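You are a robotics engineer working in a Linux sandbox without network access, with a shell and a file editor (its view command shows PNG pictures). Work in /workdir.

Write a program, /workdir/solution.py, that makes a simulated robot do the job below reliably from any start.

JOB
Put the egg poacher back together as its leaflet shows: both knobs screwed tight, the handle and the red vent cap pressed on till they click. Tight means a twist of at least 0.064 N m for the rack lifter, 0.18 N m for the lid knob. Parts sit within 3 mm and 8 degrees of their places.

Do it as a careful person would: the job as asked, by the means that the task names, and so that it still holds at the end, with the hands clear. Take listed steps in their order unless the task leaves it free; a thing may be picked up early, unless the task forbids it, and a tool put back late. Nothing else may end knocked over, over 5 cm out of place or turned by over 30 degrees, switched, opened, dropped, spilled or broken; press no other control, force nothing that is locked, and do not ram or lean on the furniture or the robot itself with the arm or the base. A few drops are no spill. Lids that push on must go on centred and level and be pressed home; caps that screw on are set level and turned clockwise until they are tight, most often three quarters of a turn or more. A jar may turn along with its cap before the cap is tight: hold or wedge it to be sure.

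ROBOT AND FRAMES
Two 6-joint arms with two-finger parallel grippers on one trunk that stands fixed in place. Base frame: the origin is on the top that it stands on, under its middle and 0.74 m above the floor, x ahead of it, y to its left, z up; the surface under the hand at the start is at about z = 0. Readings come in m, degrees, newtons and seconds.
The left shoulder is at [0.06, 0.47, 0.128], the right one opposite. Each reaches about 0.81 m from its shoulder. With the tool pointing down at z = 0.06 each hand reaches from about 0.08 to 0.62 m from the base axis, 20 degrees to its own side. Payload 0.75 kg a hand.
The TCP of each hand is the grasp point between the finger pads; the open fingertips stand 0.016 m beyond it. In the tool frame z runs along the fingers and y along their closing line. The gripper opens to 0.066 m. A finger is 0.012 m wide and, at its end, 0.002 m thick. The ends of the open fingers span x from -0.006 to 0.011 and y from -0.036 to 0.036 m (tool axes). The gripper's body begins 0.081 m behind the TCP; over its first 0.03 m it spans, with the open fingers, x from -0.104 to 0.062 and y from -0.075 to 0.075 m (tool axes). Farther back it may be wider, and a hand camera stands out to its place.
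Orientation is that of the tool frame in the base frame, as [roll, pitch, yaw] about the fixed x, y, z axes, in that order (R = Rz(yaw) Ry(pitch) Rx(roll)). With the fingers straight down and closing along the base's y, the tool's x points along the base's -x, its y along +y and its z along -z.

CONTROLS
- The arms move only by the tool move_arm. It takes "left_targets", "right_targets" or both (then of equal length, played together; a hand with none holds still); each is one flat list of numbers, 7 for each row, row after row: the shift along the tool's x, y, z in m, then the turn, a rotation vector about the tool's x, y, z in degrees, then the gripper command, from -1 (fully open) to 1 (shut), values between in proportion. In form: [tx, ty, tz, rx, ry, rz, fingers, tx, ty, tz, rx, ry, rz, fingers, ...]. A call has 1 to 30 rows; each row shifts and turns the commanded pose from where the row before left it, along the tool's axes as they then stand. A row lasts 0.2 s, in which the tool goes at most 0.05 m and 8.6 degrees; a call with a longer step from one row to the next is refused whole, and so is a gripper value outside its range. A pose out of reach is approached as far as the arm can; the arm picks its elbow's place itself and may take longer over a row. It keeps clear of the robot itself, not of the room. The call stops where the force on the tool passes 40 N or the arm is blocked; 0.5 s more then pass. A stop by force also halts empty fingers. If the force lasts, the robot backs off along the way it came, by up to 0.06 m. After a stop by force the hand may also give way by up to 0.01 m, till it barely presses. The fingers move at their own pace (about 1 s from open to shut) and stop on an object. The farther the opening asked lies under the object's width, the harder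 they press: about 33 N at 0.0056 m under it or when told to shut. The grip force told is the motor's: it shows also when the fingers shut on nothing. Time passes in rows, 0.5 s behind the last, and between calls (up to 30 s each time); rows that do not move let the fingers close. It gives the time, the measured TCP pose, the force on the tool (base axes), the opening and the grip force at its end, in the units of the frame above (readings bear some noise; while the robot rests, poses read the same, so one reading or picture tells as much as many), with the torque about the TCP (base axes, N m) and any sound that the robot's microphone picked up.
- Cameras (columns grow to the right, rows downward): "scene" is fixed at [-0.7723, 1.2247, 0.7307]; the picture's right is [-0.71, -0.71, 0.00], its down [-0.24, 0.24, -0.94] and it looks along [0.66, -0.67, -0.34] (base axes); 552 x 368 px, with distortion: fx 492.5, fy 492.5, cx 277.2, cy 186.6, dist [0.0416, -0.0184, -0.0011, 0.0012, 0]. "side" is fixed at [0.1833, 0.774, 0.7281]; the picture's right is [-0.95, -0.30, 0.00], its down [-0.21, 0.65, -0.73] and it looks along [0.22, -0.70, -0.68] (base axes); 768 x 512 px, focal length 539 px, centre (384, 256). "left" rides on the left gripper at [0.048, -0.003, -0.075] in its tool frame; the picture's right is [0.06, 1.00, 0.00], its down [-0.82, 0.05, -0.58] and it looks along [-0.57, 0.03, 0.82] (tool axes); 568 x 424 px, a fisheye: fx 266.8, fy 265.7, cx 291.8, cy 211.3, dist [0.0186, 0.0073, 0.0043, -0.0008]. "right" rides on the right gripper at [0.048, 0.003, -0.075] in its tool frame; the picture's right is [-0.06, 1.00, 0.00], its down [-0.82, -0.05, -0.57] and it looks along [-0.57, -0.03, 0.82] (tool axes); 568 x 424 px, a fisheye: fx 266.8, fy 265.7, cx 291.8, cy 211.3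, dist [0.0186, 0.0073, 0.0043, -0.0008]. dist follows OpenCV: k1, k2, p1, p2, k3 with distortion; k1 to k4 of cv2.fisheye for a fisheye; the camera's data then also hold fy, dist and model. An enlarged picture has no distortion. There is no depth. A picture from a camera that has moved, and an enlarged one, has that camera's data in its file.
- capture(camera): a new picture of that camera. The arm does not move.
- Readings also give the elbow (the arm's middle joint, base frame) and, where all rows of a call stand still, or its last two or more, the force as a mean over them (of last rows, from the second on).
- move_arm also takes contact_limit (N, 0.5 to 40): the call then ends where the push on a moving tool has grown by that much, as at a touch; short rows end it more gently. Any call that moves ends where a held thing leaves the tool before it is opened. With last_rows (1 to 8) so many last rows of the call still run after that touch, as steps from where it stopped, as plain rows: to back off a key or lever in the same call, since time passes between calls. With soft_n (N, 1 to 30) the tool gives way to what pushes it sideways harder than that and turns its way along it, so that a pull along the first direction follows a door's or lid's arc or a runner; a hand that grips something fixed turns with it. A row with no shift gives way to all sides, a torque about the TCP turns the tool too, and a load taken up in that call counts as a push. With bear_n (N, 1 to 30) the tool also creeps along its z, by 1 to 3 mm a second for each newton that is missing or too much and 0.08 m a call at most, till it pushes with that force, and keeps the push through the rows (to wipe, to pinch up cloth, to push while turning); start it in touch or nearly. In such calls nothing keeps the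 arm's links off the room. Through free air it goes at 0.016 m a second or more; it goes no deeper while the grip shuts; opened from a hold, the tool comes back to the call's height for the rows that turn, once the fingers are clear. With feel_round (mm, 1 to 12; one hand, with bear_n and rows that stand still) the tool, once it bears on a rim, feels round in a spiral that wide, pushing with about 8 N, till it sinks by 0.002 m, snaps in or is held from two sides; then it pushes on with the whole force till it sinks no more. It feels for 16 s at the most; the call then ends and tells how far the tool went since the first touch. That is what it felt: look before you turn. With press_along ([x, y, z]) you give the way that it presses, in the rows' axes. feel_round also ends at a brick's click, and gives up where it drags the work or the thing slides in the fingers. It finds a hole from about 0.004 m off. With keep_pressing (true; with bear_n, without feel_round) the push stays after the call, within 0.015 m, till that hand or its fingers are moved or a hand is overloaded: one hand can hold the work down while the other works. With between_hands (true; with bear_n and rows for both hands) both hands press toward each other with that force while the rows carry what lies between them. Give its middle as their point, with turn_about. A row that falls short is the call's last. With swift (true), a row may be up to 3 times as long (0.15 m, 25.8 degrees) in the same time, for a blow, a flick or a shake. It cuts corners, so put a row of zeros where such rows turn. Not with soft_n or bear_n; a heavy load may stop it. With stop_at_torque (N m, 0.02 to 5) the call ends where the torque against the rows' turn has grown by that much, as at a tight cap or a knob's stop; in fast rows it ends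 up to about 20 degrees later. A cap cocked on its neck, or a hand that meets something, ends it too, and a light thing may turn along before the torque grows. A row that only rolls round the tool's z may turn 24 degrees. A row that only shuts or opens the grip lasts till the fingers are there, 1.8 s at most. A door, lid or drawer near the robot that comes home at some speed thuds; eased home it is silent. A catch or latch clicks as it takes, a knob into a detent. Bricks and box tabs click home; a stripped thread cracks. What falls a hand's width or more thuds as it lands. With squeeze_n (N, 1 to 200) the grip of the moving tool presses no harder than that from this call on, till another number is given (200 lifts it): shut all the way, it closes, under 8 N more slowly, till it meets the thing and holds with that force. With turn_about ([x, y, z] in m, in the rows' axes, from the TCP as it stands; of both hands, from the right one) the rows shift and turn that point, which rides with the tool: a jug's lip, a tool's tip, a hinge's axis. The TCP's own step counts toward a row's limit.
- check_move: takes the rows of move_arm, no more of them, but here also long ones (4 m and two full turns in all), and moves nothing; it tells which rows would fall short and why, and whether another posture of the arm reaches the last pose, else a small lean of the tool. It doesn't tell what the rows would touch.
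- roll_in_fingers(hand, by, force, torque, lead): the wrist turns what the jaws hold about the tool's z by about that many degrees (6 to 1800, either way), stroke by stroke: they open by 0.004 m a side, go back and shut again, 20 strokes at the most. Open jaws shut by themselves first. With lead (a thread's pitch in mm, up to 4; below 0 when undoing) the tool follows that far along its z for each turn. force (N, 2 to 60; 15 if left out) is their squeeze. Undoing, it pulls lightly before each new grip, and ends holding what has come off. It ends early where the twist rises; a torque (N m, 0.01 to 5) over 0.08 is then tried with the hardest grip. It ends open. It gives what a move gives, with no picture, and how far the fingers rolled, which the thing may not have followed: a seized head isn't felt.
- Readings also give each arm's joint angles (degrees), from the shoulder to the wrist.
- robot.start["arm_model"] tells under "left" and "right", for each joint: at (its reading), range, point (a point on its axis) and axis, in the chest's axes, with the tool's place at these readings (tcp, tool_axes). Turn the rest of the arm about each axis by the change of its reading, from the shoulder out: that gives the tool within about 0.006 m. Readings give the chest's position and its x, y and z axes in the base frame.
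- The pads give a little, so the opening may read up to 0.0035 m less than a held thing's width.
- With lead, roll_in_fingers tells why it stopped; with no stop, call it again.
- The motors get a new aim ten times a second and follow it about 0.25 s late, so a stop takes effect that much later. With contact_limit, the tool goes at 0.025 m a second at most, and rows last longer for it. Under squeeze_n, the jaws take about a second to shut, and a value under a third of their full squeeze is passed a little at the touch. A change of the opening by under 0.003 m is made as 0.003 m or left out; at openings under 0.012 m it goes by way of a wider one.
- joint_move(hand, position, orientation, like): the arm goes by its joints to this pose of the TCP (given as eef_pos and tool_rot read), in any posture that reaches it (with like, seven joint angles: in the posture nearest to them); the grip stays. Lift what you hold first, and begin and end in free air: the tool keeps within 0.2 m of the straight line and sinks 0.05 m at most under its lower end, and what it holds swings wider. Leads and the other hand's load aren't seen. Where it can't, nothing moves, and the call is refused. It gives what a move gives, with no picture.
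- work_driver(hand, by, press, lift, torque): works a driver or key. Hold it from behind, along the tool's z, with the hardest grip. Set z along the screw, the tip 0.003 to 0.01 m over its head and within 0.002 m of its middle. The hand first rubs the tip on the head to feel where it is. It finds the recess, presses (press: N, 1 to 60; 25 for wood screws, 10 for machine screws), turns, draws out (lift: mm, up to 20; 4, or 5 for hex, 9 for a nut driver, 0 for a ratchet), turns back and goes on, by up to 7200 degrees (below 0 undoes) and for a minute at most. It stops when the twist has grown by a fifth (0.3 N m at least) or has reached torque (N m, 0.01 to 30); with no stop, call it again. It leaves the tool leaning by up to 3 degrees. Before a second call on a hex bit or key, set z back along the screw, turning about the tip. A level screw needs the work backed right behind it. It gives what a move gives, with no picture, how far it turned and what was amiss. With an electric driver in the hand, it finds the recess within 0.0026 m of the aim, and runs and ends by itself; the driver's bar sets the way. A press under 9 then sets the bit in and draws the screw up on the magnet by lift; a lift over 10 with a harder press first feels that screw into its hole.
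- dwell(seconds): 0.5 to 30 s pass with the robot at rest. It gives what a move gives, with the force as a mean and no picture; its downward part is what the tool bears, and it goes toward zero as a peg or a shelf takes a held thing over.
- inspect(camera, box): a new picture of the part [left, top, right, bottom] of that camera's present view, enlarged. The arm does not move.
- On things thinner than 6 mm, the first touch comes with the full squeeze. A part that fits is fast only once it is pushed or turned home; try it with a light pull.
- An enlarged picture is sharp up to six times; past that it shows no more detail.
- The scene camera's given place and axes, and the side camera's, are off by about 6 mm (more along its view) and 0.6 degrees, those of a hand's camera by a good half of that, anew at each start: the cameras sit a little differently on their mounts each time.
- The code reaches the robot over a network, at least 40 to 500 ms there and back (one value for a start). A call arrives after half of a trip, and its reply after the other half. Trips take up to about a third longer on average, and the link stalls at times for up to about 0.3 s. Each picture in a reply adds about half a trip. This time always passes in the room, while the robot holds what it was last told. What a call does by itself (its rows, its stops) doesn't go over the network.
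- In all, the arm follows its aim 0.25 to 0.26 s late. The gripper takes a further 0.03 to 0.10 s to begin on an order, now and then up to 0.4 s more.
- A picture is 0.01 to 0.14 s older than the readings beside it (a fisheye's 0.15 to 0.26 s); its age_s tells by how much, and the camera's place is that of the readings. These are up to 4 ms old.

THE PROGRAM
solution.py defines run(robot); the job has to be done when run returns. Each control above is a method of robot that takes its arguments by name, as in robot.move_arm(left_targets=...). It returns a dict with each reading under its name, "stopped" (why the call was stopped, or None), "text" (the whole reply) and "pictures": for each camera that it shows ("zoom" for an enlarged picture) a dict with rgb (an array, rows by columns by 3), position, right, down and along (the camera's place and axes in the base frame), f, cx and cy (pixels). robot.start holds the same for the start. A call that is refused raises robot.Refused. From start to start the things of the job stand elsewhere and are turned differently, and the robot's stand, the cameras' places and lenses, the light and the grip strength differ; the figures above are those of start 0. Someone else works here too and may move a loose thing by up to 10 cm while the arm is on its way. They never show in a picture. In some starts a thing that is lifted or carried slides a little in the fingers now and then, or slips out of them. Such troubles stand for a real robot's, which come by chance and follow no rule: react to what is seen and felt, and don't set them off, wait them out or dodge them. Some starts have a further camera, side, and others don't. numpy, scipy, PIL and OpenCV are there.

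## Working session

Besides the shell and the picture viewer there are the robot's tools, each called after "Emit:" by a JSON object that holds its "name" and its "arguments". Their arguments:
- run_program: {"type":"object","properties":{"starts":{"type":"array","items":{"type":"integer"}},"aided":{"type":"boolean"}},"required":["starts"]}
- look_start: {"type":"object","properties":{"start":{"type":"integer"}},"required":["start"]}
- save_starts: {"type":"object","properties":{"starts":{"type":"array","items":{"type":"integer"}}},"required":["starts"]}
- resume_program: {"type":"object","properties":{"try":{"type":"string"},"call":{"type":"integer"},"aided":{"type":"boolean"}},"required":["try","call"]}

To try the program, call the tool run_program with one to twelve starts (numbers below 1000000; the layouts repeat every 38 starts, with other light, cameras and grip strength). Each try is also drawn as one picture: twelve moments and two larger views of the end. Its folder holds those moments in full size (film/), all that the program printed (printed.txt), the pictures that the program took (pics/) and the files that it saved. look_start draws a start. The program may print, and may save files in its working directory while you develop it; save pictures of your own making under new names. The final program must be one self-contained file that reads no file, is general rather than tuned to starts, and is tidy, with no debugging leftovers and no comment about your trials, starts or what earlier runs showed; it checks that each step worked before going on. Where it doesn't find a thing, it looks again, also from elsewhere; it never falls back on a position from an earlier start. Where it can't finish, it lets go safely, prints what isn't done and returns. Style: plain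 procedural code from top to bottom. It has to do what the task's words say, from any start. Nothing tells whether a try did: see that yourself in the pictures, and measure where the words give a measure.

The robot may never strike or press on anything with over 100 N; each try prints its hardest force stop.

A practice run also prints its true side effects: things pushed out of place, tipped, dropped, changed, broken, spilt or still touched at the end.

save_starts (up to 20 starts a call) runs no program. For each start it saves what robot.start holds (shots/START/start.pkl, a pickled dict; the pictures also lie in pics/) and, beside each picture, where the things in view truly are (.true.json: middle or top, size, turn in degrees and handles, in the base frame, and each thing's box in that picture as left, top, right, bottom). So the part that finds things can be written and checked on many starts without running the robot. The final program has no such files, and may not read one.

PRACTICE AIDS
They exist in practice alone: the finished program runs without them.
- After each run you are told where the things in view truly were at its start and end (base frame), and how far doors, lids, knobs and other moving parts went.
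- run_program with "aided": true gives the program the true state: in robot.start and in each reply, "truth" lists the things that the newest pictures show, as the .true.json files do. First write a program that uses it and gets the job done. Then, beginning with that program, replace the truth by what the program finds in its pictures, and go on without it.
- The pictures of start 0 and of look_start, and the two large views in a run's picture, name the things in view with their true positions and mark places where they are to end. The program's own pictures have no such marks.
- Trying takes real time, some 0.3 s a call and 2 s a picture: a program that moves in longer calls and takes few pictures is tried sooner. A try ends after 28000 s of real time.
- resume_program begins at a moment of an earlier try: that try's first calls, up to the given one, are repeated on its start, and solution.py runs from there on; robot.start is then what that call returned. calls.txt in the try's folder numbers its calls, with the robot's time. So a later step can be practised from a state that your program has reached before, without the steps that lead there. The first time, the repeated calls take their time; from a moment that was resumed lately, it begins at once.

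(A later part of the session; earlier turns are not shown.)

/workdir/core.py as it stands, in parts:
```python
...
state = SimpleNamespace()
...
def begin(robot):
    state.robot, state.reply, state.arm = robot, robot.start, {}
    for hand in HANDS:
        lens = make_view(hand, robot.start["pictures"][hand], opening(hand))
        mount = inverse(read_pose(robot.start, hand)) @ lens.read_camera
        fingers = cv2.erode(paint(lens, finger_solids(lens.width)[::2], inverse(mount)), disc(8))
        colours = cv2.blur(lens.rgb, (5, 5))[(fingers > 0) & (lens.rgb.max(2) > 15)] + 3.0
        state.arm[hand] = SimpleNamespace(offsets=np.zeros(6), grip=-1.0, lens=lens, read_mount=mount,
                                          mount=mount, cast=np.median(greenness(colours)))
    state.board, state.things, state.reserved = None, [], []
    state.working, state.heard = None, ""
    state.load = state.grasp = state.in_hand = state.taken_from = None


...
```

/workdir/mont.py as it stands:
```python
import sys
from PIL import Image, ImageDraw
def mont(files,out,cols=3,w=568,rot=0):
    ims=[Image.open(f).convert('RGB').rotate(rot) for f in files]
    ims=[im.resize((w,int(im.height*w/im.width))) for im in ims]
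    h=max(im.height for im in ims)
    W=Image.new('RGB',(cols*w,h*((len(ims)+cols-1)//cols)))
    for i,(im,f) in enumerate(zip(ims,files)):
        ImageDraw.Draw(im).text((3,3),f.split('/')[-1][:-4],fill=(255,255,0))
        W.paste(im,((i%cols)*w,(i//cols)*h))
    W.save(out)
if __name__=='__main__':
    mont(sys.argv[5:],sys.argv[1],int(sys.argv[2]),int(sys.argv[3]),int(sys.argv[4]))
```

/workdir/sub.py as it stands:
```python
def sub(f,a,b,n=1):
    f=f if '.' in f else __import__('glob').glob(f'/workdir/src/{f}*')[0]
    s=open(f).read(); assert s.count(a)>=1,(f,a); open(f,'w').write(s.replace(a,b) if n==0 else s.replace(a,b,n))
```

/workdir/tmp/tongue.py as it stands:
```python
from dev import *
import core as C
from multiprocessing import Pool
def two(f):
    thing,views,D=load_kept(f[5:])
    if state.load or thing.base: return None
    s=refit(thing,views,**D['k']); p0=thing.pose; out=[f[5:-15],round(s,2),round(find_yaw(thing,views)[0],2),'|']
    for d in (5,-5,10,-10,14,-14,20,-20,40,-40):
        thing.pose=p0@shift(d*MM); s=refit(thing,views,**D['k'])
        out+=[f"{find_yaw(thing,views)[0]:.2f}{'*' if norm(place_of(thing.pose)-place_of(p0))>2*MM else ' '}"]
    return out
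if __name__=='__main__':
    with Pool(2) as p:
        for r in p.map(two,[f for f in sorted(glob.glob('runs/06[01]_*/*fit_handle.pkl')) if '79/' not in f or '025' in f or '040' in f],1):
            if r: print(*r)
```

```bash
cd /workdir; ./py - <<'EOF'
from sub import sub
sub('40','''    state.board, state.things, state.reserved = None, [], []
''','''    state.board, state.things, state.reserved, state.shunned = None, [], [], []
''')
EOF
echo "state.shunned=[]" >> dev.py; ./build.sh devlog.py; awk 'length>120' core.py; ./py tmp/tongue.py | sed -n '1,4p;13,24p'; ./py tmp/exam.py h '06[01]_*/*exam_handle.pkl'
```

```text
060_start39/019 0.93 0.89 | 0.89  0.89  0.89  0.89  0.89  0.89  0.89  0.89  0.22* 0.20*
060_start41/019 0.99 0.94 | 0.93  0.93  0.93  0.93  0.93  0.93  0.93  0.93  0.03* 0.03*
060_start66/019 0.94 0.92 | 0.92  0.92  0.92  0.92  0.92  0.92  0.92  0.97  0.53* 0.97 
060_start67/019 0.87 0.8 | 0.81  0.81  0.81  0.81  0.81  0.81  0.81  0.81  0.02* 0.16*
060_start74/029 0.99 0.92 | 0.92  0.92  0.92  0.93  0.92  0.92  0.92  0.92  0.00* 0.00*
060_start75/019 0.77 0.34 | 0.34  0.34  0.36* 0.33  0.30* 0.33  0.29* 0.34  0.09* 0.21*
060_start75/024 0.82 0.73 | 0.73  0.73  0.73  0.73  0.73  0.73  0.73  0.73  0.12* 0.30*
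061_start104/019 0.94 0.95 | 0.94  0.95  0.94  0.95  0.94  0.95  0.86  0.95  0.80  0.96 
061_start113/019 0.76 0.41 | 0.40  0.41  0.41  0.41  0.41  0.40  0.16* 0.40  0.02* 0.15*
061_start113/024 0.95 0.89 | 0.89  0.89  0.89  0.89  0.89  0.89  0.89  0.41* 0.00* 0.12*
061_start76/019 1.0 0.99 | 0.99  0.99  0.99  0.99  0.99  0.99  0.99  0.99  0.03* 0.01*
061_start77/035 0.85 0.81 | 0.81  0.81  0.81  0.81  0.81  0.81  0.81  0.81  0.33* 0.33*
061_start78/019 0.95 0.9 | 0.90  0.90  0.90  0.90  0.90  0.90  0.90  0.46* 0.00* 0.19*
061_start79/025 0.79 0.82 | 0.82  0.82  0.77* 0.82  0.82  0.82  0.82  0.82  0.00* 0.00*
061_start79/040 0.84 0.78 | 0.77  0.77  0.77  0.77  0.77  0.77  0.78  0.77  0.00* 0.24*
061_start80/019 0.97 0.9 | 0.89  0.89  0.89  0.90  0.89  0.89  0.89  0.90  0.00* 0.11*
none 060_start69/029_exam_handle sh0.28 k-1.00 ye-3 e[25 59 -1] tilt0/0 guess[25 59 -1] 1s
WRONG 060_start75/018_exam_handle sh0.80 k0.39 ye0 e[ 7 -2 -1] tilt12/0 guess[6 0 1] 1s
WRONG 061_start113/018_exam_handle sh0.88 k0.41 ye1 e[ 7 -2 -1] tilt11/0 guess[ 6 -1  1] 0s
WRONG 061_start83/021_exam_handle sh0.90 k0.53 ye-0 e[ 5 -3 -2] tilt7/0 guess[ 3 -3  0] 0s
130 total time 30.655243158340454
handle False 40 share [0.74 0.8  0.87] key [0.39 0.9  0.95] yaw [-0.8 -0.5  0.1  0.6  0.9]
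handle True 89 share [0.84 0.89 0.93] key [0.83 0.88 0.94] yaw [-1.1 -0.5  0.1  0.8  1. ]
```

```bash
cd /workdir; grep -hE "#(18|19|20|21|22|23|24) " runs/060_start75/log.txt runs/061_start113/log.txt | cut -c1-170; python3 mont.py tmp/a.png 4 450 0 runs/060_start75/01[789]*.jpg runs/061_start113/01[789]*.jpg runs/061_start83/02[01]*.jpg
```

```text
[279] #18 exam handle True 0.80 key 0.39 [0.1 0.5 1.6] -> [ 444.1 -319.1   13.2] tilt[-9.2 -8.1] yaw-137.6 true[ 7 -2 -1] t0
[287] #19 refit handle 0.77 [ 1.3  0.1 -0.8] -> [ 445.3 -319.    12.3] tilt[-9.3 -8.1] yaw-137.4
[307] #20 held handle 0.80 [-2.6 -0.4 -1.2] [-0.5  0.9  0.7] w 0.0232 true[ 5 -4 -1] t9
[317] #21 held handle 0.72 [0. 0. 0.] [-0.  0.  0.] w 0.0232 true[ 5 -5  1] t3
[342] #23 exam handle True 0.89 key 0.9 [-2.9 -3.  -0.2] -> [ 242.4 -184.7   11.8] tilt[ 0.1 -0. ] yaw-120.3 true[ 8 -2  0] t0
[351] #24 refit handle 0.82 [-0.1 -0.2 -0.4] -> [ 242.4 -184.9   11.4] tilt[-0.1  0. ] yaw-120.4
[237] #18 exam handle True 0.88 key 0.41 [0.1 0.2 3. ] -> [ 443.9 -318.9   13.9] tilt[-8.3 -7.6] yaw-137.5 true[ 7 -2 -1] t0
[243] #19 refit handle 0.76 [ 0.7  0.2 -0.6] -> [ 444.6 -318.7   13.2] tilt[-8.4 -7.5] yaw-137.4
[256] #20 held handle 0.94 [ 0.1 -0.  -2.7] [0.5 1.2 0.7] w 0.023 true[ 7 -2 -1] t11
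[264] #21 held handle 0.82 [0. 0. 0.] [0. 0. 0.] w 0.023 true[ 7 -3  0] t1
[286] #23 exam handle True 0.87 key 0.97 [-0.9 -0.9 -0.1] -> [ 244.7 -181.5   12.4] tilt[ 0.1 -0. ] yaw-120.1 true[ 8 -2  0] t0
[293] #24 refit handle 0.95 [-0.2 -0.3  0. ] -> [ 244.5 -181.8   12.4] tilt[0.  0.1] yaw-120.1
```

View /workdir/tmp/a.png

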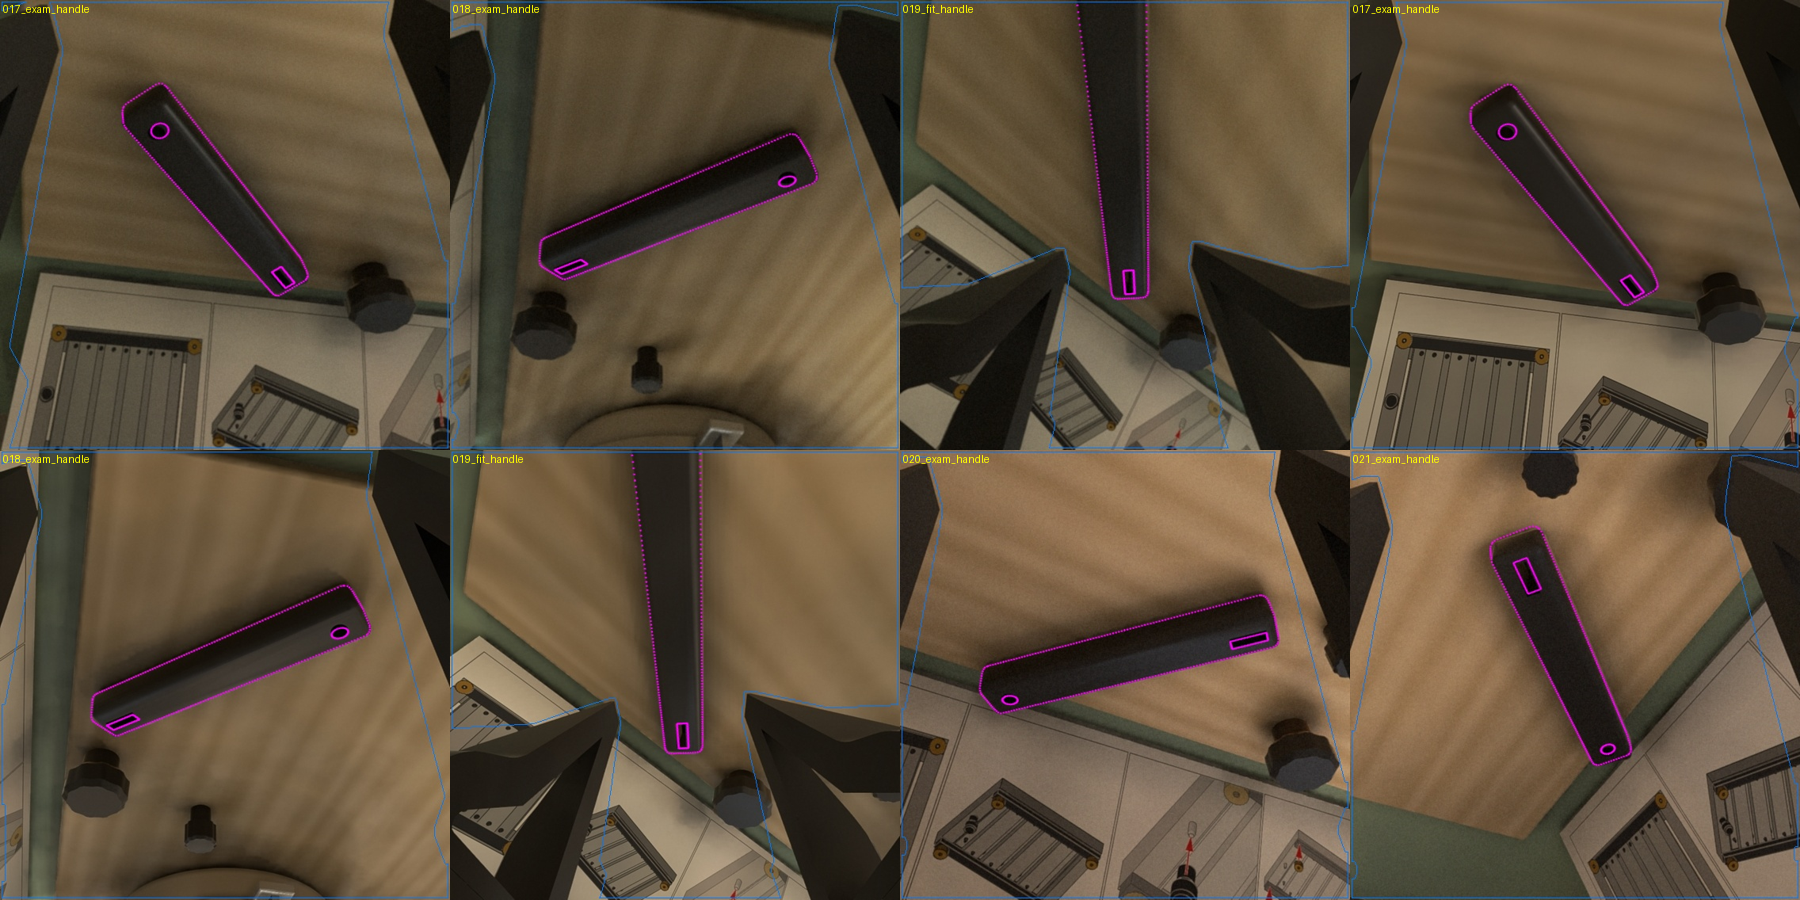

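Emit:
{"name": "run_program", "arguments": {"starts": [86,87,88,89,90,91,92,93,94,95,96,79], "aided": true}}

```text
start 86: the program ran to its end; ended at 1343 s after 1034 calls; force stops 0; side effects: none; picture: runs/062_start86/film.png
truly, at the start (base frame, m): poacher pan middle [0.405, -0.001, 0.041], turned -90.0 degrees; poacher rack middle [0.275, -0.25, 0.022], turned -90.0 degrees; poaching cup middle [0.2, 0.324, 0.034], turned 54.0 degrees; poaching cup middle [0.235, 0.213, 0.034], turned -125.0 degrees; poaching cup middle [0.117, -0.051, 0.022], turned -159.0 degrees; poaching cup middle [0.235, 0.009, 0.034], turned -100.0 degrees; poacher lid middle [0.41, 0.25, 0.032], turned -90.0 degrees; finger guard middle [0.205, -0.08, 0.016], turned -90.0 degrees; rack lifter middle [0.265, -0.1, 0.024], turned -44.0 degrees; lid knob middle [0.423, -0.251, 0.027], turned 34.0 degrees; vent cap middle [0.305, 0.445, 0.02], turned -142.0 degrees; poacher handle middle [0.494, -0.285, 0.021], turned -91.0 degrees; poacher board middle [0.35, 0.015, 0.006], turned -90.0 degrees; grease filter leaflet middle [0.644, -0.205, 0.133], turned -90.0 degrees; egg poacher leaflet middle [0.644, 0.235, 0.133], turned -90.0 degrees
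truly, at the end (base frame, m): poacher pan middle [0.379, -0.039, 0.041], turned -91.0 degrees; poacher rack middle [0.38, -0.022, 0.05], turned -89.0 degrees; poaching cup middle [0.343, 0.014, 0.047], turned 46.0 degrees; poaching cup middle [0.415, 0.014, 0.047], turned -44.0 degrees; poaching cup middle [0.418, -0.058, 0.047], turned -133.0 degrees; poaching cup middle [0.344, -0.058, 0.047], turned 138.0 degrees; poacher lid middle [0.379, -0.021, 0.084], turned -91.0 degrees; finger guard middle [0.378, -0.021, 0.09], turned -95.0 degrees; rack lifter middle [0.38, -0.022, 0.061], turned -58.0 degrees; lid knob middle [0.379, -0.021, 0.108], turned 58.0 degrees; vent cap middle [0.425, -0.022, 0.096], turned 97.0 degrees; poacher handle middle [0.375, -0.202, 0.057], turned -92.0 degrees; egg poacher leaflet middle [0.644, 0.235, 0.133], turned -90.0 degrees; grease filter leaflet middle [0.644, -0.205, 0.133], turned -90.0 degrees; poacher board middle [0.35, 0.015, 0.006], turned -90.0 degrees
The egg poacher is put together.

start 87: the program ran to its end; ended at 1439 s after 1061 calls; force stops 0; side effects: none; picture: runs/062_start87/film.png
truly, at the start (base frame, m): poacher pan middle [0.404, 0.026, 0.041], turned -90.0 degrees; poacher rack middle [0.326, -0.283, 0.022], turned -179.0 degrees; poaching cup middle [0.206, 0.413, 0.034], turned 150.0 degrees; poaching cup middle [0.234, 0.239, 0.034], turned -125.0 degrees; poaching cup middle [0.113, 0.127, 0.022], turned 68.0 degrees; poaching cup middle [0.235, 0.035, 0.034], turned -100.0 degrees; poacher lid middle [0.409, 0.277, 0.032], turned -90.0 degrees; finger guard middle [0.205, -0.054, 0.016], turned -90.0 degrees; rack lifter middle [0.199, -0.142, 0.024], turned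 109.0 degrees; lid knob middle [0.358, -0.147, 0.027], turned -137.0 degrees; vent cap middle [0.35, 0.45, 0.02], turned -69.0 degrees; poacher handle middle [0.48, -0.234, 0.021], turned -90.0 degrees; poacher board middle [0.349, 0.041, 0.006], turned -90.0 degrees; grease filter leaflet middle [0.644, -0.205, 0.133], turned -90.0 degrees; egg poacher leaflet middle [0.644, 0.235, 0.133], turned -90.0 degrees
truly, at the end (base frame, m): poacher pan middle [0.369, -0.036, 0.041], turned -88.0 degrees; poacher rack middle [0.369, -0.018, 0.05], turned -179.0 degrees; poaching cup middle [0.331, 0.017, 0.047], turned 47.0 degrees; poaching cup middle [0.403, 0.019, 0.047], turned -43.0 degrees; poaching cup middle [0.333, -0.056, 0.047], turned 137.0 degrees; poaching cup middle [0.407, -0.054, 0.047], turned -135.0 degrees; poacher lid middle [0.37, -0.021, 0.084], turned -90.0 degrees; finger guard middle [0.371, -0.021, 0.09], turned -98.0 degrees; rack lifter middle [0.369, -0.018, 0.061], turned 120.0 degrees; lid knob middle [0.37, -0.021, 0.108], turned -138.0 degrees; vent cap middle [0.416, -0.021, 0.096], turned -128.0 degrees; poacher handle middle [0.374, -0.199, 0.057], turned -89.0 degrees; egg poacher leaflet middle [0.644, 0.235, 0.133], turned -90.0 degrees; grease filter leaflet middle [0.644, -0.205, 0.133], turned -90.0 degrees; poacher board middle [0.35, 0.042, 0.006], turned -90.0 degrees
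The egg poacher is put together.

start 88: the program ran to its end; ended at 1352 s after 1112 calls; force stops 0; side effects: none; picture: runs/062_start88/film.png
truly, at the start (base frame, m): poacher pan middle [0.405, -0.001, 0.041], turned -90.0 degrees; poacher rack middle [0.275, -0.25, 0.022], turned -90.0 degrees; poaching cup middle [0.234, 0.361, 0.034], turned 117.0 degrees; poaching cup middle [0.202, 0.233, 0.034], turned -15.0 degrees; poaching cup middle [0.235, 0.111, 0.034], turned -65.0 degrees; poaching cup middle [0.115, 0.109, 0.022], turned -154.0 degrees; poacher lid middle [0.41, 0.25, 0.032], turned -90.0 degrees; finger guard middle [0.205, -0.08, 0.016], turned -90.0 degrees; rack lifter middle [0.436, -0.291, 0.024], turned -175.0 degrees; lid knob middle [0.434, -0.159, 0.027], turned -133.0 degrees; vent cap middle [0.402, 0.385, 0.02], turned -56.0 degrees; poacher handle middle [0.503, -0.309, 0.021], turned -91.0 degrees; poacher board middle [0.35, 0.015, 0.006], turned -90.0 degrees; grease filter leaflet middle [0.644, -0.205, 0.133], turned -90.0 degrees; egg poacher leaflet middle [0.644, 0.235, 0.133], turned -90.0 degrees
truly, at the end (base frame, m): poacher pan middle [0.381, -0.043, 0.041], turned -97.0 degrees; poacher rack middle [0.383, -0.028, 0.05], turned -97.0 degrees; poaching cup middle [0.353, 0.013, 0.047], turned 43.0 degrees; poaching cup middle [0.424, 0.004, 0.047], turned -56.0 degrees; poaching cup middle [0.342, -0.059, 0.047], turned 130.0 degrees; poaching cup middle [0.416, -0.068, 0.047], turned -146.0 degrees; poacher lid middle [0.385, -0.026, 0.084], turned -97.0 degrees; finger guard middle [0.385, -0.026, 0.09], turned -95.0 degrees; rack lifter middle [0.383, -0.028, 0.061], turned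 -151.0 degrees; lid knob middle [0.385, -0.026, 0.108], turned 120.0 degrees; vent cap middle [0.431, -0.032, 0.096], turned -92.0 degrees; poacher handle middle [0.361, -0.204, 0.057], turned -97.0 degrees; egg poacher leaflet middle [0.644, 0.235, 0.133], turned -90.0 degrees; grease filter leaflet middle [0.644, -0.205, 0.133], turned -90.0 degrees; poacher board middle [0.35, 0.015, 0.006], turned -90.0 degrees
The egg poacher is put together.

start 89: the program ran to its end; ended at 1267 s after 1069 calls; force stops 0; side effects: none; picture: runs/062_start89/film.png
truly, at the start (base frame, m): poacher pan middle [0.409, 0.028, 0.041], turned -90.0 degrees; poacher rack middle [0.272, -0.319, 0.022], turned -47.0 degrees; poaching cup middle [0.212, 0.351, 0.034], turned 127.0 degrees; poaching cup middle [0.239, 0.242, 0.034], turned -125.0 degrees; poaching cup middle [0.112, 0.164, 0.022], turned 133.0 degrees; poaching cup middle [0.128, 0.006, 0.022], turned 95.0 degrees; poacher lid middle [0.414, 0.279, 0.032], turned -90.0 degrees; finger guard middle [0.209, -0.051, 0.016], turned -90.0 degrees; rack lifter middle [0.443, -0.326, 0.024], turned -27.0 degrees; lid knob middle [0.494, -0.101, 0.027], turned -90.0 degrees; vent cap middle [0.297, 0.405, 0.02], turned 35.0 degrees; poacher handle middle [0.484, -0.232, 0.021], turned -90.0 degrees; poacher board middle [0.354, 0.044, 0.006], turned -90.0 degrees; grease filter leaflet middle [0.644, -0.205, 0.133], turned -90.0 degrees; egg poacher leaflet middle [0.644, 0.235, 0.133], turned -90.0 degrees
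truly, at the end (base frame, m): poacher pan middle [0.37, -0.044, 0.041], turned -94.0 degrees; poacher rack middle [0.372, -0.028, 0.05], turned -92.0 degrees; poaching cup middle [0.337, 0.01, 0.047], turned 45.0 degrees; poaching cup middle [0.408, 0.007, 0.047], turned -45.0 degrees; poaching cup middle [0.333, -0.063, 0.047], turned 136.0 degrees; poaching cup middle [0.407, -0.066, 0.047], turned -137.0 degrees; poacher lid middle [0.371, -0.026, 0.084], turned -95.0 degrees; finger guard middle [0.371, -0.027, 0.09], turned -105.0 degrees; rack lifter middle [0.372, -0.028, 0.061], turned 15.0 degrees; lid knob middle [0.371, -0.026, 0.108], turned -67.0 degrees; vent cap middle [0.417, -0.03, 0.096], turned 72.0 degrees; poacher handle middle [0.359, -0.207, 0.057], turned -94.0 degrees; egg poacher leaflet middle [0.644, 0.235, 0.133], turned -90.0 degrees; grease filter leaflet middle [0.644, -0.205, 0.133], turned -90.0 degrees; poacher board middle [0.354, 0.044, 0.006], turned -90.0 degrees
The egg poacher is put together.

start 90: the program ran to its end; ended at 1348 s after 1097 calls; force stops 0; side effects: none; picture: runs/062_start90/film.png
truly, at the start (base frame, m): poacher pan middle [0.405, -0.001, 0.041], turned -90.0 degrees; poacher rack middle [0.275, -0.25, 0.022], turned -90.0 degrees; poaching cup middle [0.156, 0.319, 0.028], turned -65.0 degrees; poaching cup middle [0.235, 0.213, 0.034], turned -125.0 degrees; poaching cup middle [0.122, 0.087, 0.022], turned 65.0 degrees; poaching cup middle [0.235, 0.009, 0.034], turned -100.0 degrees; poacher lid middle [0.425, 0.336, 0.032], turned 179.0 degrees; finger guard middle [0.088, -0.043, 0.004], turned -65.0 degrees; rack lifter middle [0.199, -0.131, 0.024], turned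 -171.0 degrees; lid knob middle [0.41, -0.182, 0.027], turned 108.0 degrees; vent cap middle [0.282, 0.468, 0.008], turned -31.0 degrees; poacher handle middle [0.47, -0.339, 0.021], turned -74.0 degrees; poacher board middle [0.35, 0.015, 0.006], turned -90.0 degrees; egg poacher leaflet middle [0.644, 0.235, 0.133], turned -90.0 degrees; grease filter leaflet middle [0.644, -0.205, 0.133], turned -90.0 degrees
truly, at the end (base frame, m): poacher pan middle [0.384, -0.027, 0.041], turned -93.0 degrees; poacher rack middle [0.386, -0.011, 0.05], turned -3.0 degrees; poaching cup middle [0.351, 0.027, 0.047], turned 42.0 degrees; poaching cup middle [0.424, 0.024, 0.047], turned -47.0 degrees; poaching cup middle [0.347, -0.046, 0.047], turned 135.0 degrees; poaching cup middle [0.422, -0.05, 0.047], turned -140.0 degrees; poacher lid middle [0.386, -0.01, 0.084], turned -92.0 degrees; finger guard middle [0.385, -0.01, 0.09], turned -140.0 degrees; rack lifter middle [0.386, -0.011, 0.061], turned 158.0 degrees; lid knob middle [0.386, -0.01, 0.108], turned 102.0 degrees; vent cap middle [0.432, -0.011, 0.096], turned 16.0 degrees; poacher handle middle [0.376, -0.19, 0.057], turned -93.0 degrees; egg poacher leaflet middle [0.644, 0.235, 0.133], turned -90.0 degrees; grease filter leaflet middle [0.644, -0.205, 0.133], turned -90.0 degrees; poacher board middle [0.35, 0.015, 0.006], turned -90.0 degrees
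fitting the rack: the rack is no longer where it was
The egg poacher is put together.

start 91: the program ran to its end; ended at 1370 s after 1044 calls; force stops 0; side effects: none; picture: runs/062_start91/film.png
truly, at the start (base frame, m): poacher pan middle [0.399, -0.004, 0.041], turned -90.0 degrees; poacher rack middle [0.308, -0.296, 0.022], turned -134.0 degrees; poaching cup middle [0.236, 0.363, 0.034], turned -60.0 degrees; poaching cup middle [0.229, 0.21, 0.034], turned -125.0 degrees; poaching cup middle [0.229, 0.108, 0.034], turned -65.0 degrees; poaching cup middle [0.229, 0.006, 0.034], turned -100.0 degrees; poacher lid middle [0.404, 0.247, 0.032], turned -90.0 degrees; finger guard middle [0.105, 0.005, 0.004], turned -147.0 degrees; rack lifter middle [0.211, -0.125, 0.024], turned 41.0 degrees; lid knob middle [0.484, -0.133, 0.027], turned -90.0 degrees; vent cap middle [0.293, 0.439, 0.02], turned 47.0 degrees; poacher handle middle [0.474, -0.264, 0.021], turned -90.0 degrees; poacher board middle [0.344, 0.012, 0.006], turned -90.0 degrees; egg poacher leaflet middle [0.644, 0.235, 0.133], turned -90.0 degrees; grease filter leaflet middle [0.644, -0.205, 0.133], turned -90.0 degrees
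truly, at the end (base frame, m): poacher pan middle [0.381, -0.032, 0.041], turned -92.0 degrees; poacher rack middle [0.38, -0.015, 0.05], turned -97.0 degrees; poaching cup middle [0.349, 0.025, 0.047], turned 38.0 degrees; poaching cup middle [0.423, 0.018, 0.048], turned -52.0 degrees; poaching cup middle [0.339, -0.047, 0.047], turned 131.0 degrees; poaching cup middle [0.412, -0.054, 0.047], turned -142.0 degrees; poacher lid middle [0.382, -0.015, 0.084], turned -92.0 degrees; finger guard middle [0.381, -0.015, 0.09], turned -177.0 degrees; rack lifter middle [0.38, -0.015, 0.061], turned 30.0 degrees; lid knob middle [0.382, -0.015, 0.108], turned -126.0 degrees; vent cap middle [0.428, -0.016, 0.096], turned -73.0 degrees; poacher handle middle [0.373, -0.195, 0.057], turned -93.0 degrees; egg poacher leaflet middle [0.644, 0.235, 0.133], turned -90.0 degrees; grease filter leaflet middle [0.644, -0.205, 0.133], turned -90.0 degrees
fitting the rack: the rack is no longer where it was
The egg poacher is put together.

start 92: the program ran to its end; ended at 1661 s after 1064 calls; force stops 0; side effects: none; picture: runs/062_start92/film.png
truly, at the start (base frame, m): poacher pan middle [0.405, -0.001, 0.041], turned -90.0 degrees; poacher rack middle [0.275, -0.25, 0.022], turned -90.0 degrees; poaching cup middle [0.213, 0.396, 0.034], turned -60.0 degrees; poaching cup middle [0.235, 0.213, 0.034], turned -125.0 degrees; poaching cup middle [0.235, 0.111, 0.034], turned -65.0 degrees; poaching cup middle [0.119, 0.045, 0.022], turned 78.0 degrees; poacher lid middle [0.41, 0.25, 0.032], turned -90.0 degrees; finger guard middle [0.098, -0.048, 0.004], turned -154.0 degrees; rack lifter middle [0.411, -0.319, 0.024], turned -49.0 degrees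; lid knob middle [0.427, -0.251, 0.027], turned -157.0 degrees; vent cap middle [0.294, 0.435, 0.02], turned -65.0 degrees; poacher handle middle [0.48, -0.261, 0.021], turned -90.0 degrees; poacher board middle [0.35, 0.015, 0.006], turned -90.0 degrees; egg poacher leaflet middle [0.644, 0.235, 0.133], turned -90.0 degrees; grease filter leaflet middle [0.644, -0.205, 0.133], turned -90.0 degrees
truly, at the end (base frame, m): poacher pan middle [0.375, -0.036, 0.041], turned -91.0 degrees; poacher rack middle [0.375, -0.018, 0.05], turned -91.0 degrees; poaching cup middle [0.339, 0.018, 0.047], turned 44.0 degrees; poaching cup middle [0.411, 0.017, 0.047], turned -50.0 degrees; poaching cup middle [0.338, -0.054, 0.047], turned 131.0 degrees; poaching cup middle [0.412, -0.055, 0.047], turned -137.0 degrees; poacher lid middle [0.374, -0.018, 0.084], turned -91.0 degrees; finger guard middle [0.374, -0.019, 0.09], turned 131.0 degrees; rack lifter middle [0.375, -0.018, 0.061], turned -15.0 degrees; lid knob middle [0.374, -0.018, 0.108], turned -144.0 degrees; vent cap middle [0.42, -0.019, 0.096], turned -53.0 degrees; poacher handle middle [0.373, -0.198, 0.057], turned -90.0 degrees; grease filter leaflet middle [0.644, -0.205, 0.133], turned -90.0 degrees; egg poacher leaflet middle [0.644, 0.235, 0.133], turned -90.0 degrees; poacher board middle [0.35, 0.015, 0.006], turned -90.0 degrees
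The egg poacher is put together.

start 93: the program ran to its end; ended at 1387 s after 1072 calls; force stops 0; side effects: none; picture: runs/062_start93/film.png
truly, at the start (base frame, m): poacher pan middle [0.405, -0.001, 0.041], turned -90.0 degrees; poacher rack middle [0.275, -0.25, 0.022], turned -90.0 degrees; poaching cup middle [0.178, 0.331, 0.034], turned -101.0 degrees; poaching cup middle [0.235, 0.213, 0.034], turned -125.0 degrees; poaching cup middle [0.235, 0.111, 0.034], turned -65.0 degrees; poaching cup middle [0.129, 0.14, 0.022], turned -101.0 degrees; poacher lid middle [0.41, 0.25, 0.032], turned -90.0 degrees; finger guard middle [0.095, 0.044, 0.004], turned -108.0 degrees; rack lifter middle [0.418, -0.197, 0.024], turned 96.0 degrees; lid knob middle [0.49, -0.13, 0.027], turned -90.0 degrees; vent cap middle [0.345, 0.449, 0.02], turned 38.0 degrees; poacher handle middle [0.479, -0.237, 0.021], turned -77.0 degrees; poacher board middle [0.35, 0.015, 0.006], turned -90.0 degrees; grease filter leaflet middle [0.644, -0.205, 0.133], turned -90.0 degrees; egg poacher leaflet middle [0.644, 0.235, 0.133], turned -90.0 degrees
truly, at the end (base frame, m): poacher pan middle [0.373, -0.032, 0.041], turned -92.0 degrees; poacher rack middle [0.375, -0.015, 0.05], turned -93.0 degrees; poaching cup middle [0.34, 0.023, 0.047], turned 42.0 degrees; poaching cup middle [0.413, 0.018, 0.047], turned -48.0 degrees; poaching cup middle [0.41, -0.054, 0.047], turned -141.0 degrees; poaching cup middle [0.338, -0.05, 0.047], turned 135.0 degrees; poacher lid middle [0.373, -0.016, 0.084], turned -94.0 degrees; finger guard middle [0.373, -0.016, 0.09], turned -43.0 degrees; rack lifter middle [0.375, -0.015, 0.061], turned 110.0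 degrees; lid knob middle [0.373, -0.016, 0.108], turned -73.0 degrees; vent cap middle [0.419, -0.019, 0.096], turned -27.0 degrees; poacher handle middle [0.364, -0.195, 0.057], turned -94.0 degrees; grease filter leaflet middle [0.644, -0.205, 0.133], turned -90.0 degrees; egg poacher leaflet middle [0.644, 0.235, 0.133], turned -90.0 degrees
The egg poacher is put together.

start 94: the program ran to its end; ended at 1610 s after 990 calls; force stops 0; side effects: none; picture: runs/062_start94/film.png
truly, at the start (base frame, m): poacher pan middle [0.405, -0.001, 0.041], turned -90.0 degrees; poacher rack middle [0.303, -0.265, 0.022], turned -89.0 degrees; poaching cup middle [0.158, 0.341, 0.028], turned 102.0 degrees; poaching cup middle [0.235, 0.213, 0.034], turned -125.0 degrees; poaching cup middle [0.113, 0.037, 0.022], turned 177.0 degrees; poaching cup middle [0.235, 0.009, 0.034], turned -100.0 degrees; poacher lid middle [0.41, 0.25, 0.032], turned -90.0 degrees; finger guard middle [0.205, -0.08, 0.016], turned -90.0 degrees; rack lifter middle [0.277, -0.133, 0.024], turned 132.0 degrees; lid knob middle [0.461, -0.169, 0.027], turned 47.0 degrees; vent cap middle [0.272, 0.414, 0.02], turned -153.0 degrees; poacher handle middle [0.467, -0.297, 0.021], turned -61.0 degrees; poacher board middle [0.35, 0.015, 0.006], turned -90.0 degrees; egg poacher leaflet middle [0.644, 0.235, 0.133], turned -90.0 degrees; grease filter leaflet middle [0.644, -0.205, 0.133], turned -90.0 degrees
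truly, at the end (base frame, m): poacher pan middle [0.378, -0.039, 0.041], turned -93.0 degrees; poacher rack middle [0.379, -0.021, 0.05], turned -94.0 degrees; poaching cup middle [0.345, 0.016, 0.047], turned 43.0 degrees; poaching cup middle [0.416, 0.011, 0.047], turned -48.0 degrees; poaching cup middle [0.339, -0.056, 0.047], turned 132.0 degrees; poaching cup middle [0.414, -0.06, 0.047], turned -140.0 degrees; poacher lid middle [0.38, -0.022, 0.084], turned -94.0 degrees; finger guard middle [0.38, -0.023, 0.09], turned -88.0 degrees; rack lifter middle [0.379, -0.021, 0.061], turned 126.0 degrees; lid knob middle [0.38, -0.022, 0.108], turned 49.0 degrees; vent cap middle [0.426, -0.025, 0.096], turned -100.0 degrees; poacher handle middle [0.367, -0.202, 0.057], turned -94.0 degrees; grease filter leaflet middle [0.644, -0.205, 0.133], turned -90.0 degrees; egg poacher leaflet middle [0.644, 0.235, 0.133], turned -90.0 degrees
The egg poacher is put together.

start 95: the program ran to its end; ended at 1509 s after 1072 calls; force stops 0; side effects: none; picture: runs/062_start95/film.png
truly, at the start (base frame, m): poacher pan middle [0.409, -0.012, 0.041], turned -90.0 degrees; poacher rack middle [0.279, -0.261, 0.022], turned -90.0 degrees; poaching cup middle [0.179, 0.308, 0.034], turned -155.0 degrees; poaching cup middle [0.239, 0.202, 0.034], turned -125.0 degrees; poaching cup middle [0.239, 0.1, 0.034], turned -65.0 degrees; poaching cup middle [0.239, -0.002, 0.034], turned -100.0 degrees; poacher lid middle [0.414, 0.239, 0.032], turned -90.0 degrees; finger guard middle [0.103, 0.093, 0.004], turned -160.0 degrees; rack lifter middle [0.242, -0.123, 0.024], turned -78.0 degrees; lid knob middle [0.426, -0.241, 0.027], turned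 96.0 degrees; vent cap middle [0.312, 0.439, 0.02], turned 46.0 degrees; poacher handle middle [0.484, -0.271, 0.021], turned -90.0 degrees; poacher board middle [0.354, 0.004, 0.006], turned -90.0 degrees; egg poacher leaflet middle [0.644, 0.235, 0.133], turned -90.0 degrees; grease filter leaflet middle [0.644, -0.205, 0.133], turned -90.0 degrees
truly, at the end (base frame, m): poacher pan middle [0.381, -0.045, 0.041], turned -90.0 degrees; poacher rack middle [0.38, -0.027, 0.05], turned -89.0 degrees; poaching cup middle [0.343, 0.007, 0.047], turned 47.0 degrees; poaching cup middle [0.416, 0.01, 0.047], turned -43.0 degrees; poaching cup middle [0.345, -0.065, 0.047], turned 137.0 degrees; poaching cup middle [0.418, -0.063, 0.047], turned -135.0 degrees; poacher lid middle [0.382, -0.027, 0.084], turned -90.0 degrees; finger guard middle [0.382, -0.027, 0.09], turned 140.0 degrees; rack lifter middle [0.38, -0.027, 0.061], turned -93.0 degrees; lid knob middle [0.382, -0.027, 0.108], turned 94.0 degrees; vent cap middle [0.428, -0.027, 0.096], turned -73.0 degrees; poacher handle middle [0.382, -0.207, 0.057], turned -90.0 degrees; egg poacher leaflet middle [0.644, 0.235, 0.133], turned -90.0 degrees; grease filter leaflet middle [0.644, -0.205, 0.133], turned -90.0 degrees
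fitting the rack: the rack is no longer where it was
The egg poacher is put together.

start 96: the program ran to its end; ended at 1405 s after 1187 calls; force stops 0; side effects: none; picture: runs/062_start96/film.png
truly, at the start (base frame, m): poacher pan middle [0.405, -0.001, 0.041], turned -90.0 degrees; poacher rack middle [0.275, -0.25, 0.022], turned -90.0 degrees; poaching cup middle [0.203, 0.381, 0.034], turned -23.0 degrees; poaching cup middle [0.211, 0.246, 0.034], turned 130.0 degrees; poaching cup middle [0.235, 0.111, 0.034], turned -65.0 degrees; poaching cup middle [0.235, 0.009, 0.034], turned -100.0 degrees; poacher lid middle [0.41, 0.25, 0.032], turned -90.0 degrees; finger guard middle [0.104, 0.046, 0.004], turned -8.0 degrees; rack lifter middle [0.454, -0.27, 0.024], turned -106.0 degrees; lid knob middle [0.42, -0.165, 0.027], turned -67.0 degrees; vent cap middle [0.401, 0.386, 0.02], turned -55.0 degrees; poacher handle middle [0.406, -0.296, 0.021], turned -96.0 degrees; poacher board middle [0.35, 0.015, 0.006], turned -90.0 degrees; egg poacher leaflet middle [0.644, 0.235, 0.133], turned -90.0 degrees; grease filter leaflet middle [0.644, -0.205, 0.133], turned -90.0 degrees
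truly, at the end (base frame, m): poacher pan middle [0.375, -0.051, 0.041], turned -96.0 degrees; poacher rack middle [0.377, -0.033, 0.05], turned -96.0 degrees; poaching cup middle [0.345, 0.006, 0.047], turned 38.0 degrees; poaching cup middle [0.414, -0.001, 0.047], turned -51.0 degrees; poaching cup middle [0.337, -0.066, 0.047], turned 128.0 degrees; poaching cup middle [0.41, -0.073, 0.047], turned -141.0 degrees; poacher lid middle [0.377, -0.033, 0.084], turned -98.0 degrees; finger guard middle [0.377, -0.034, 0.09], turned -72.0 degrees; rack lifter middle [0.377, -0.033, 0.061], turned -82.0 degrees; lid knob middle [0.377, -0.033, 0.108], turned -78.0 degrees; vent cap middle [0.423, -0.04, 0.096], turned -93.0 degrees; poacher handle middle [0.358, -0.213, 0.057], turned -96.0 degrees; egg poacher leaflet middle [0.644, 0.235, 0.133], turned -90.0 degrees; grease filter leaflet middle [0.644, -0.205, 0.133], turned -90.0 degrees; poacher board middle [0.35, 0.015, 0.006], turned -90.0 degrees
The egg poacher is put together.

start 79: the program ran to its end; ended at 1296 s after 1028 calls; force stops 0; side effects: none; picture: runs/062_start79/film.png
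truly, at the start (base frame, m): poacher pan middle [0.405, -0.001, 0.041], turned -90.0 degrees; poacher rack middle [0.274, -0.328, 0.022], turned -91.0 degrees; poaching cup middle [0.259, 0.372, 0.034], turned -178.0 degrees; poaching cup middle [0.235, 0.213, 0.034], turned -125.0 degrees; poaching cup middle [0.122, 0.016, 0.022], turned -123.0 degrees; poaching cup middle [0.235, 0.009, 0.034], turned -100.0 degrees; poacher lid middle [0.41, 0.25, 0.032], turned -90.0 degrees; finger guard middle [0.106, -0.081, 0.004], turned 176.0 degrees; rack lifter middle [0.439, -0.192, 0.024], turned -114.0 degrees; lid knob middle [0.423, -0.301, 0.027], turned 85.0 degrees; vent cap middle [0.325, 0.464, 0.008], turned 29.0 degrees; poacher handle middle [0.477, -0.342, 0.021], turned 89.0 degrees; poacher board middle [0.35, 0.015, 0.006], turned -90.0 degrees; egg poacher leaflet middle [0.644, 0.235, 0.133], turned -90.0 degrees; grease filter leaflet middle [0.644, -0.205, 0.133], turned -90.0 degrees
truly, at the end (base frame, m): poacher pan middle [0.381, -0.04, 0.041], turned -92.0 degrees; poacher rack middle [0.384, -0.022, 0.05], turned -2.0 degrees; poaching cup middle [0.348, 0.015, 0.047], turned 45.0 degrees; poaching cup middle [0.421, 0.011, 0.047], turned -48.0 degrees; poaching cup middle [0.419, -0.061, 0.047], turned -136.0 degrees; poaching cup middle [0.345, -0.058, 0.047], turned 133.0 degrees; poacher lid middle [0.383, -0.022, 0.084], turned -94.0 degrees; finger guard middle [0.384, -0.022, 0.09], turned 144.0 degrees; rack lifter middle [0.384, -0.022, 0.061], turned -100.0 degrees; lid knob middle [0.383, -0.022, 0.108], turned 107.0 degrees; vent cap middle [0.429, -0.025, 0.096], turned 68.0 degrees; poacher handle middle [0.375, -0.203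, 0.057], turned -92.0 degrees; egg poacher leaflet middle [0.644, 0.235, 0.133], turned -90.0 degrees; grease filter leaflet middle [0.644, -0.205, 0.133], turned -90.0 degrees; poacher board middle [0.35, 0.015, 0.006], turned -90.0 degrees
The egg poacher is put together.
```

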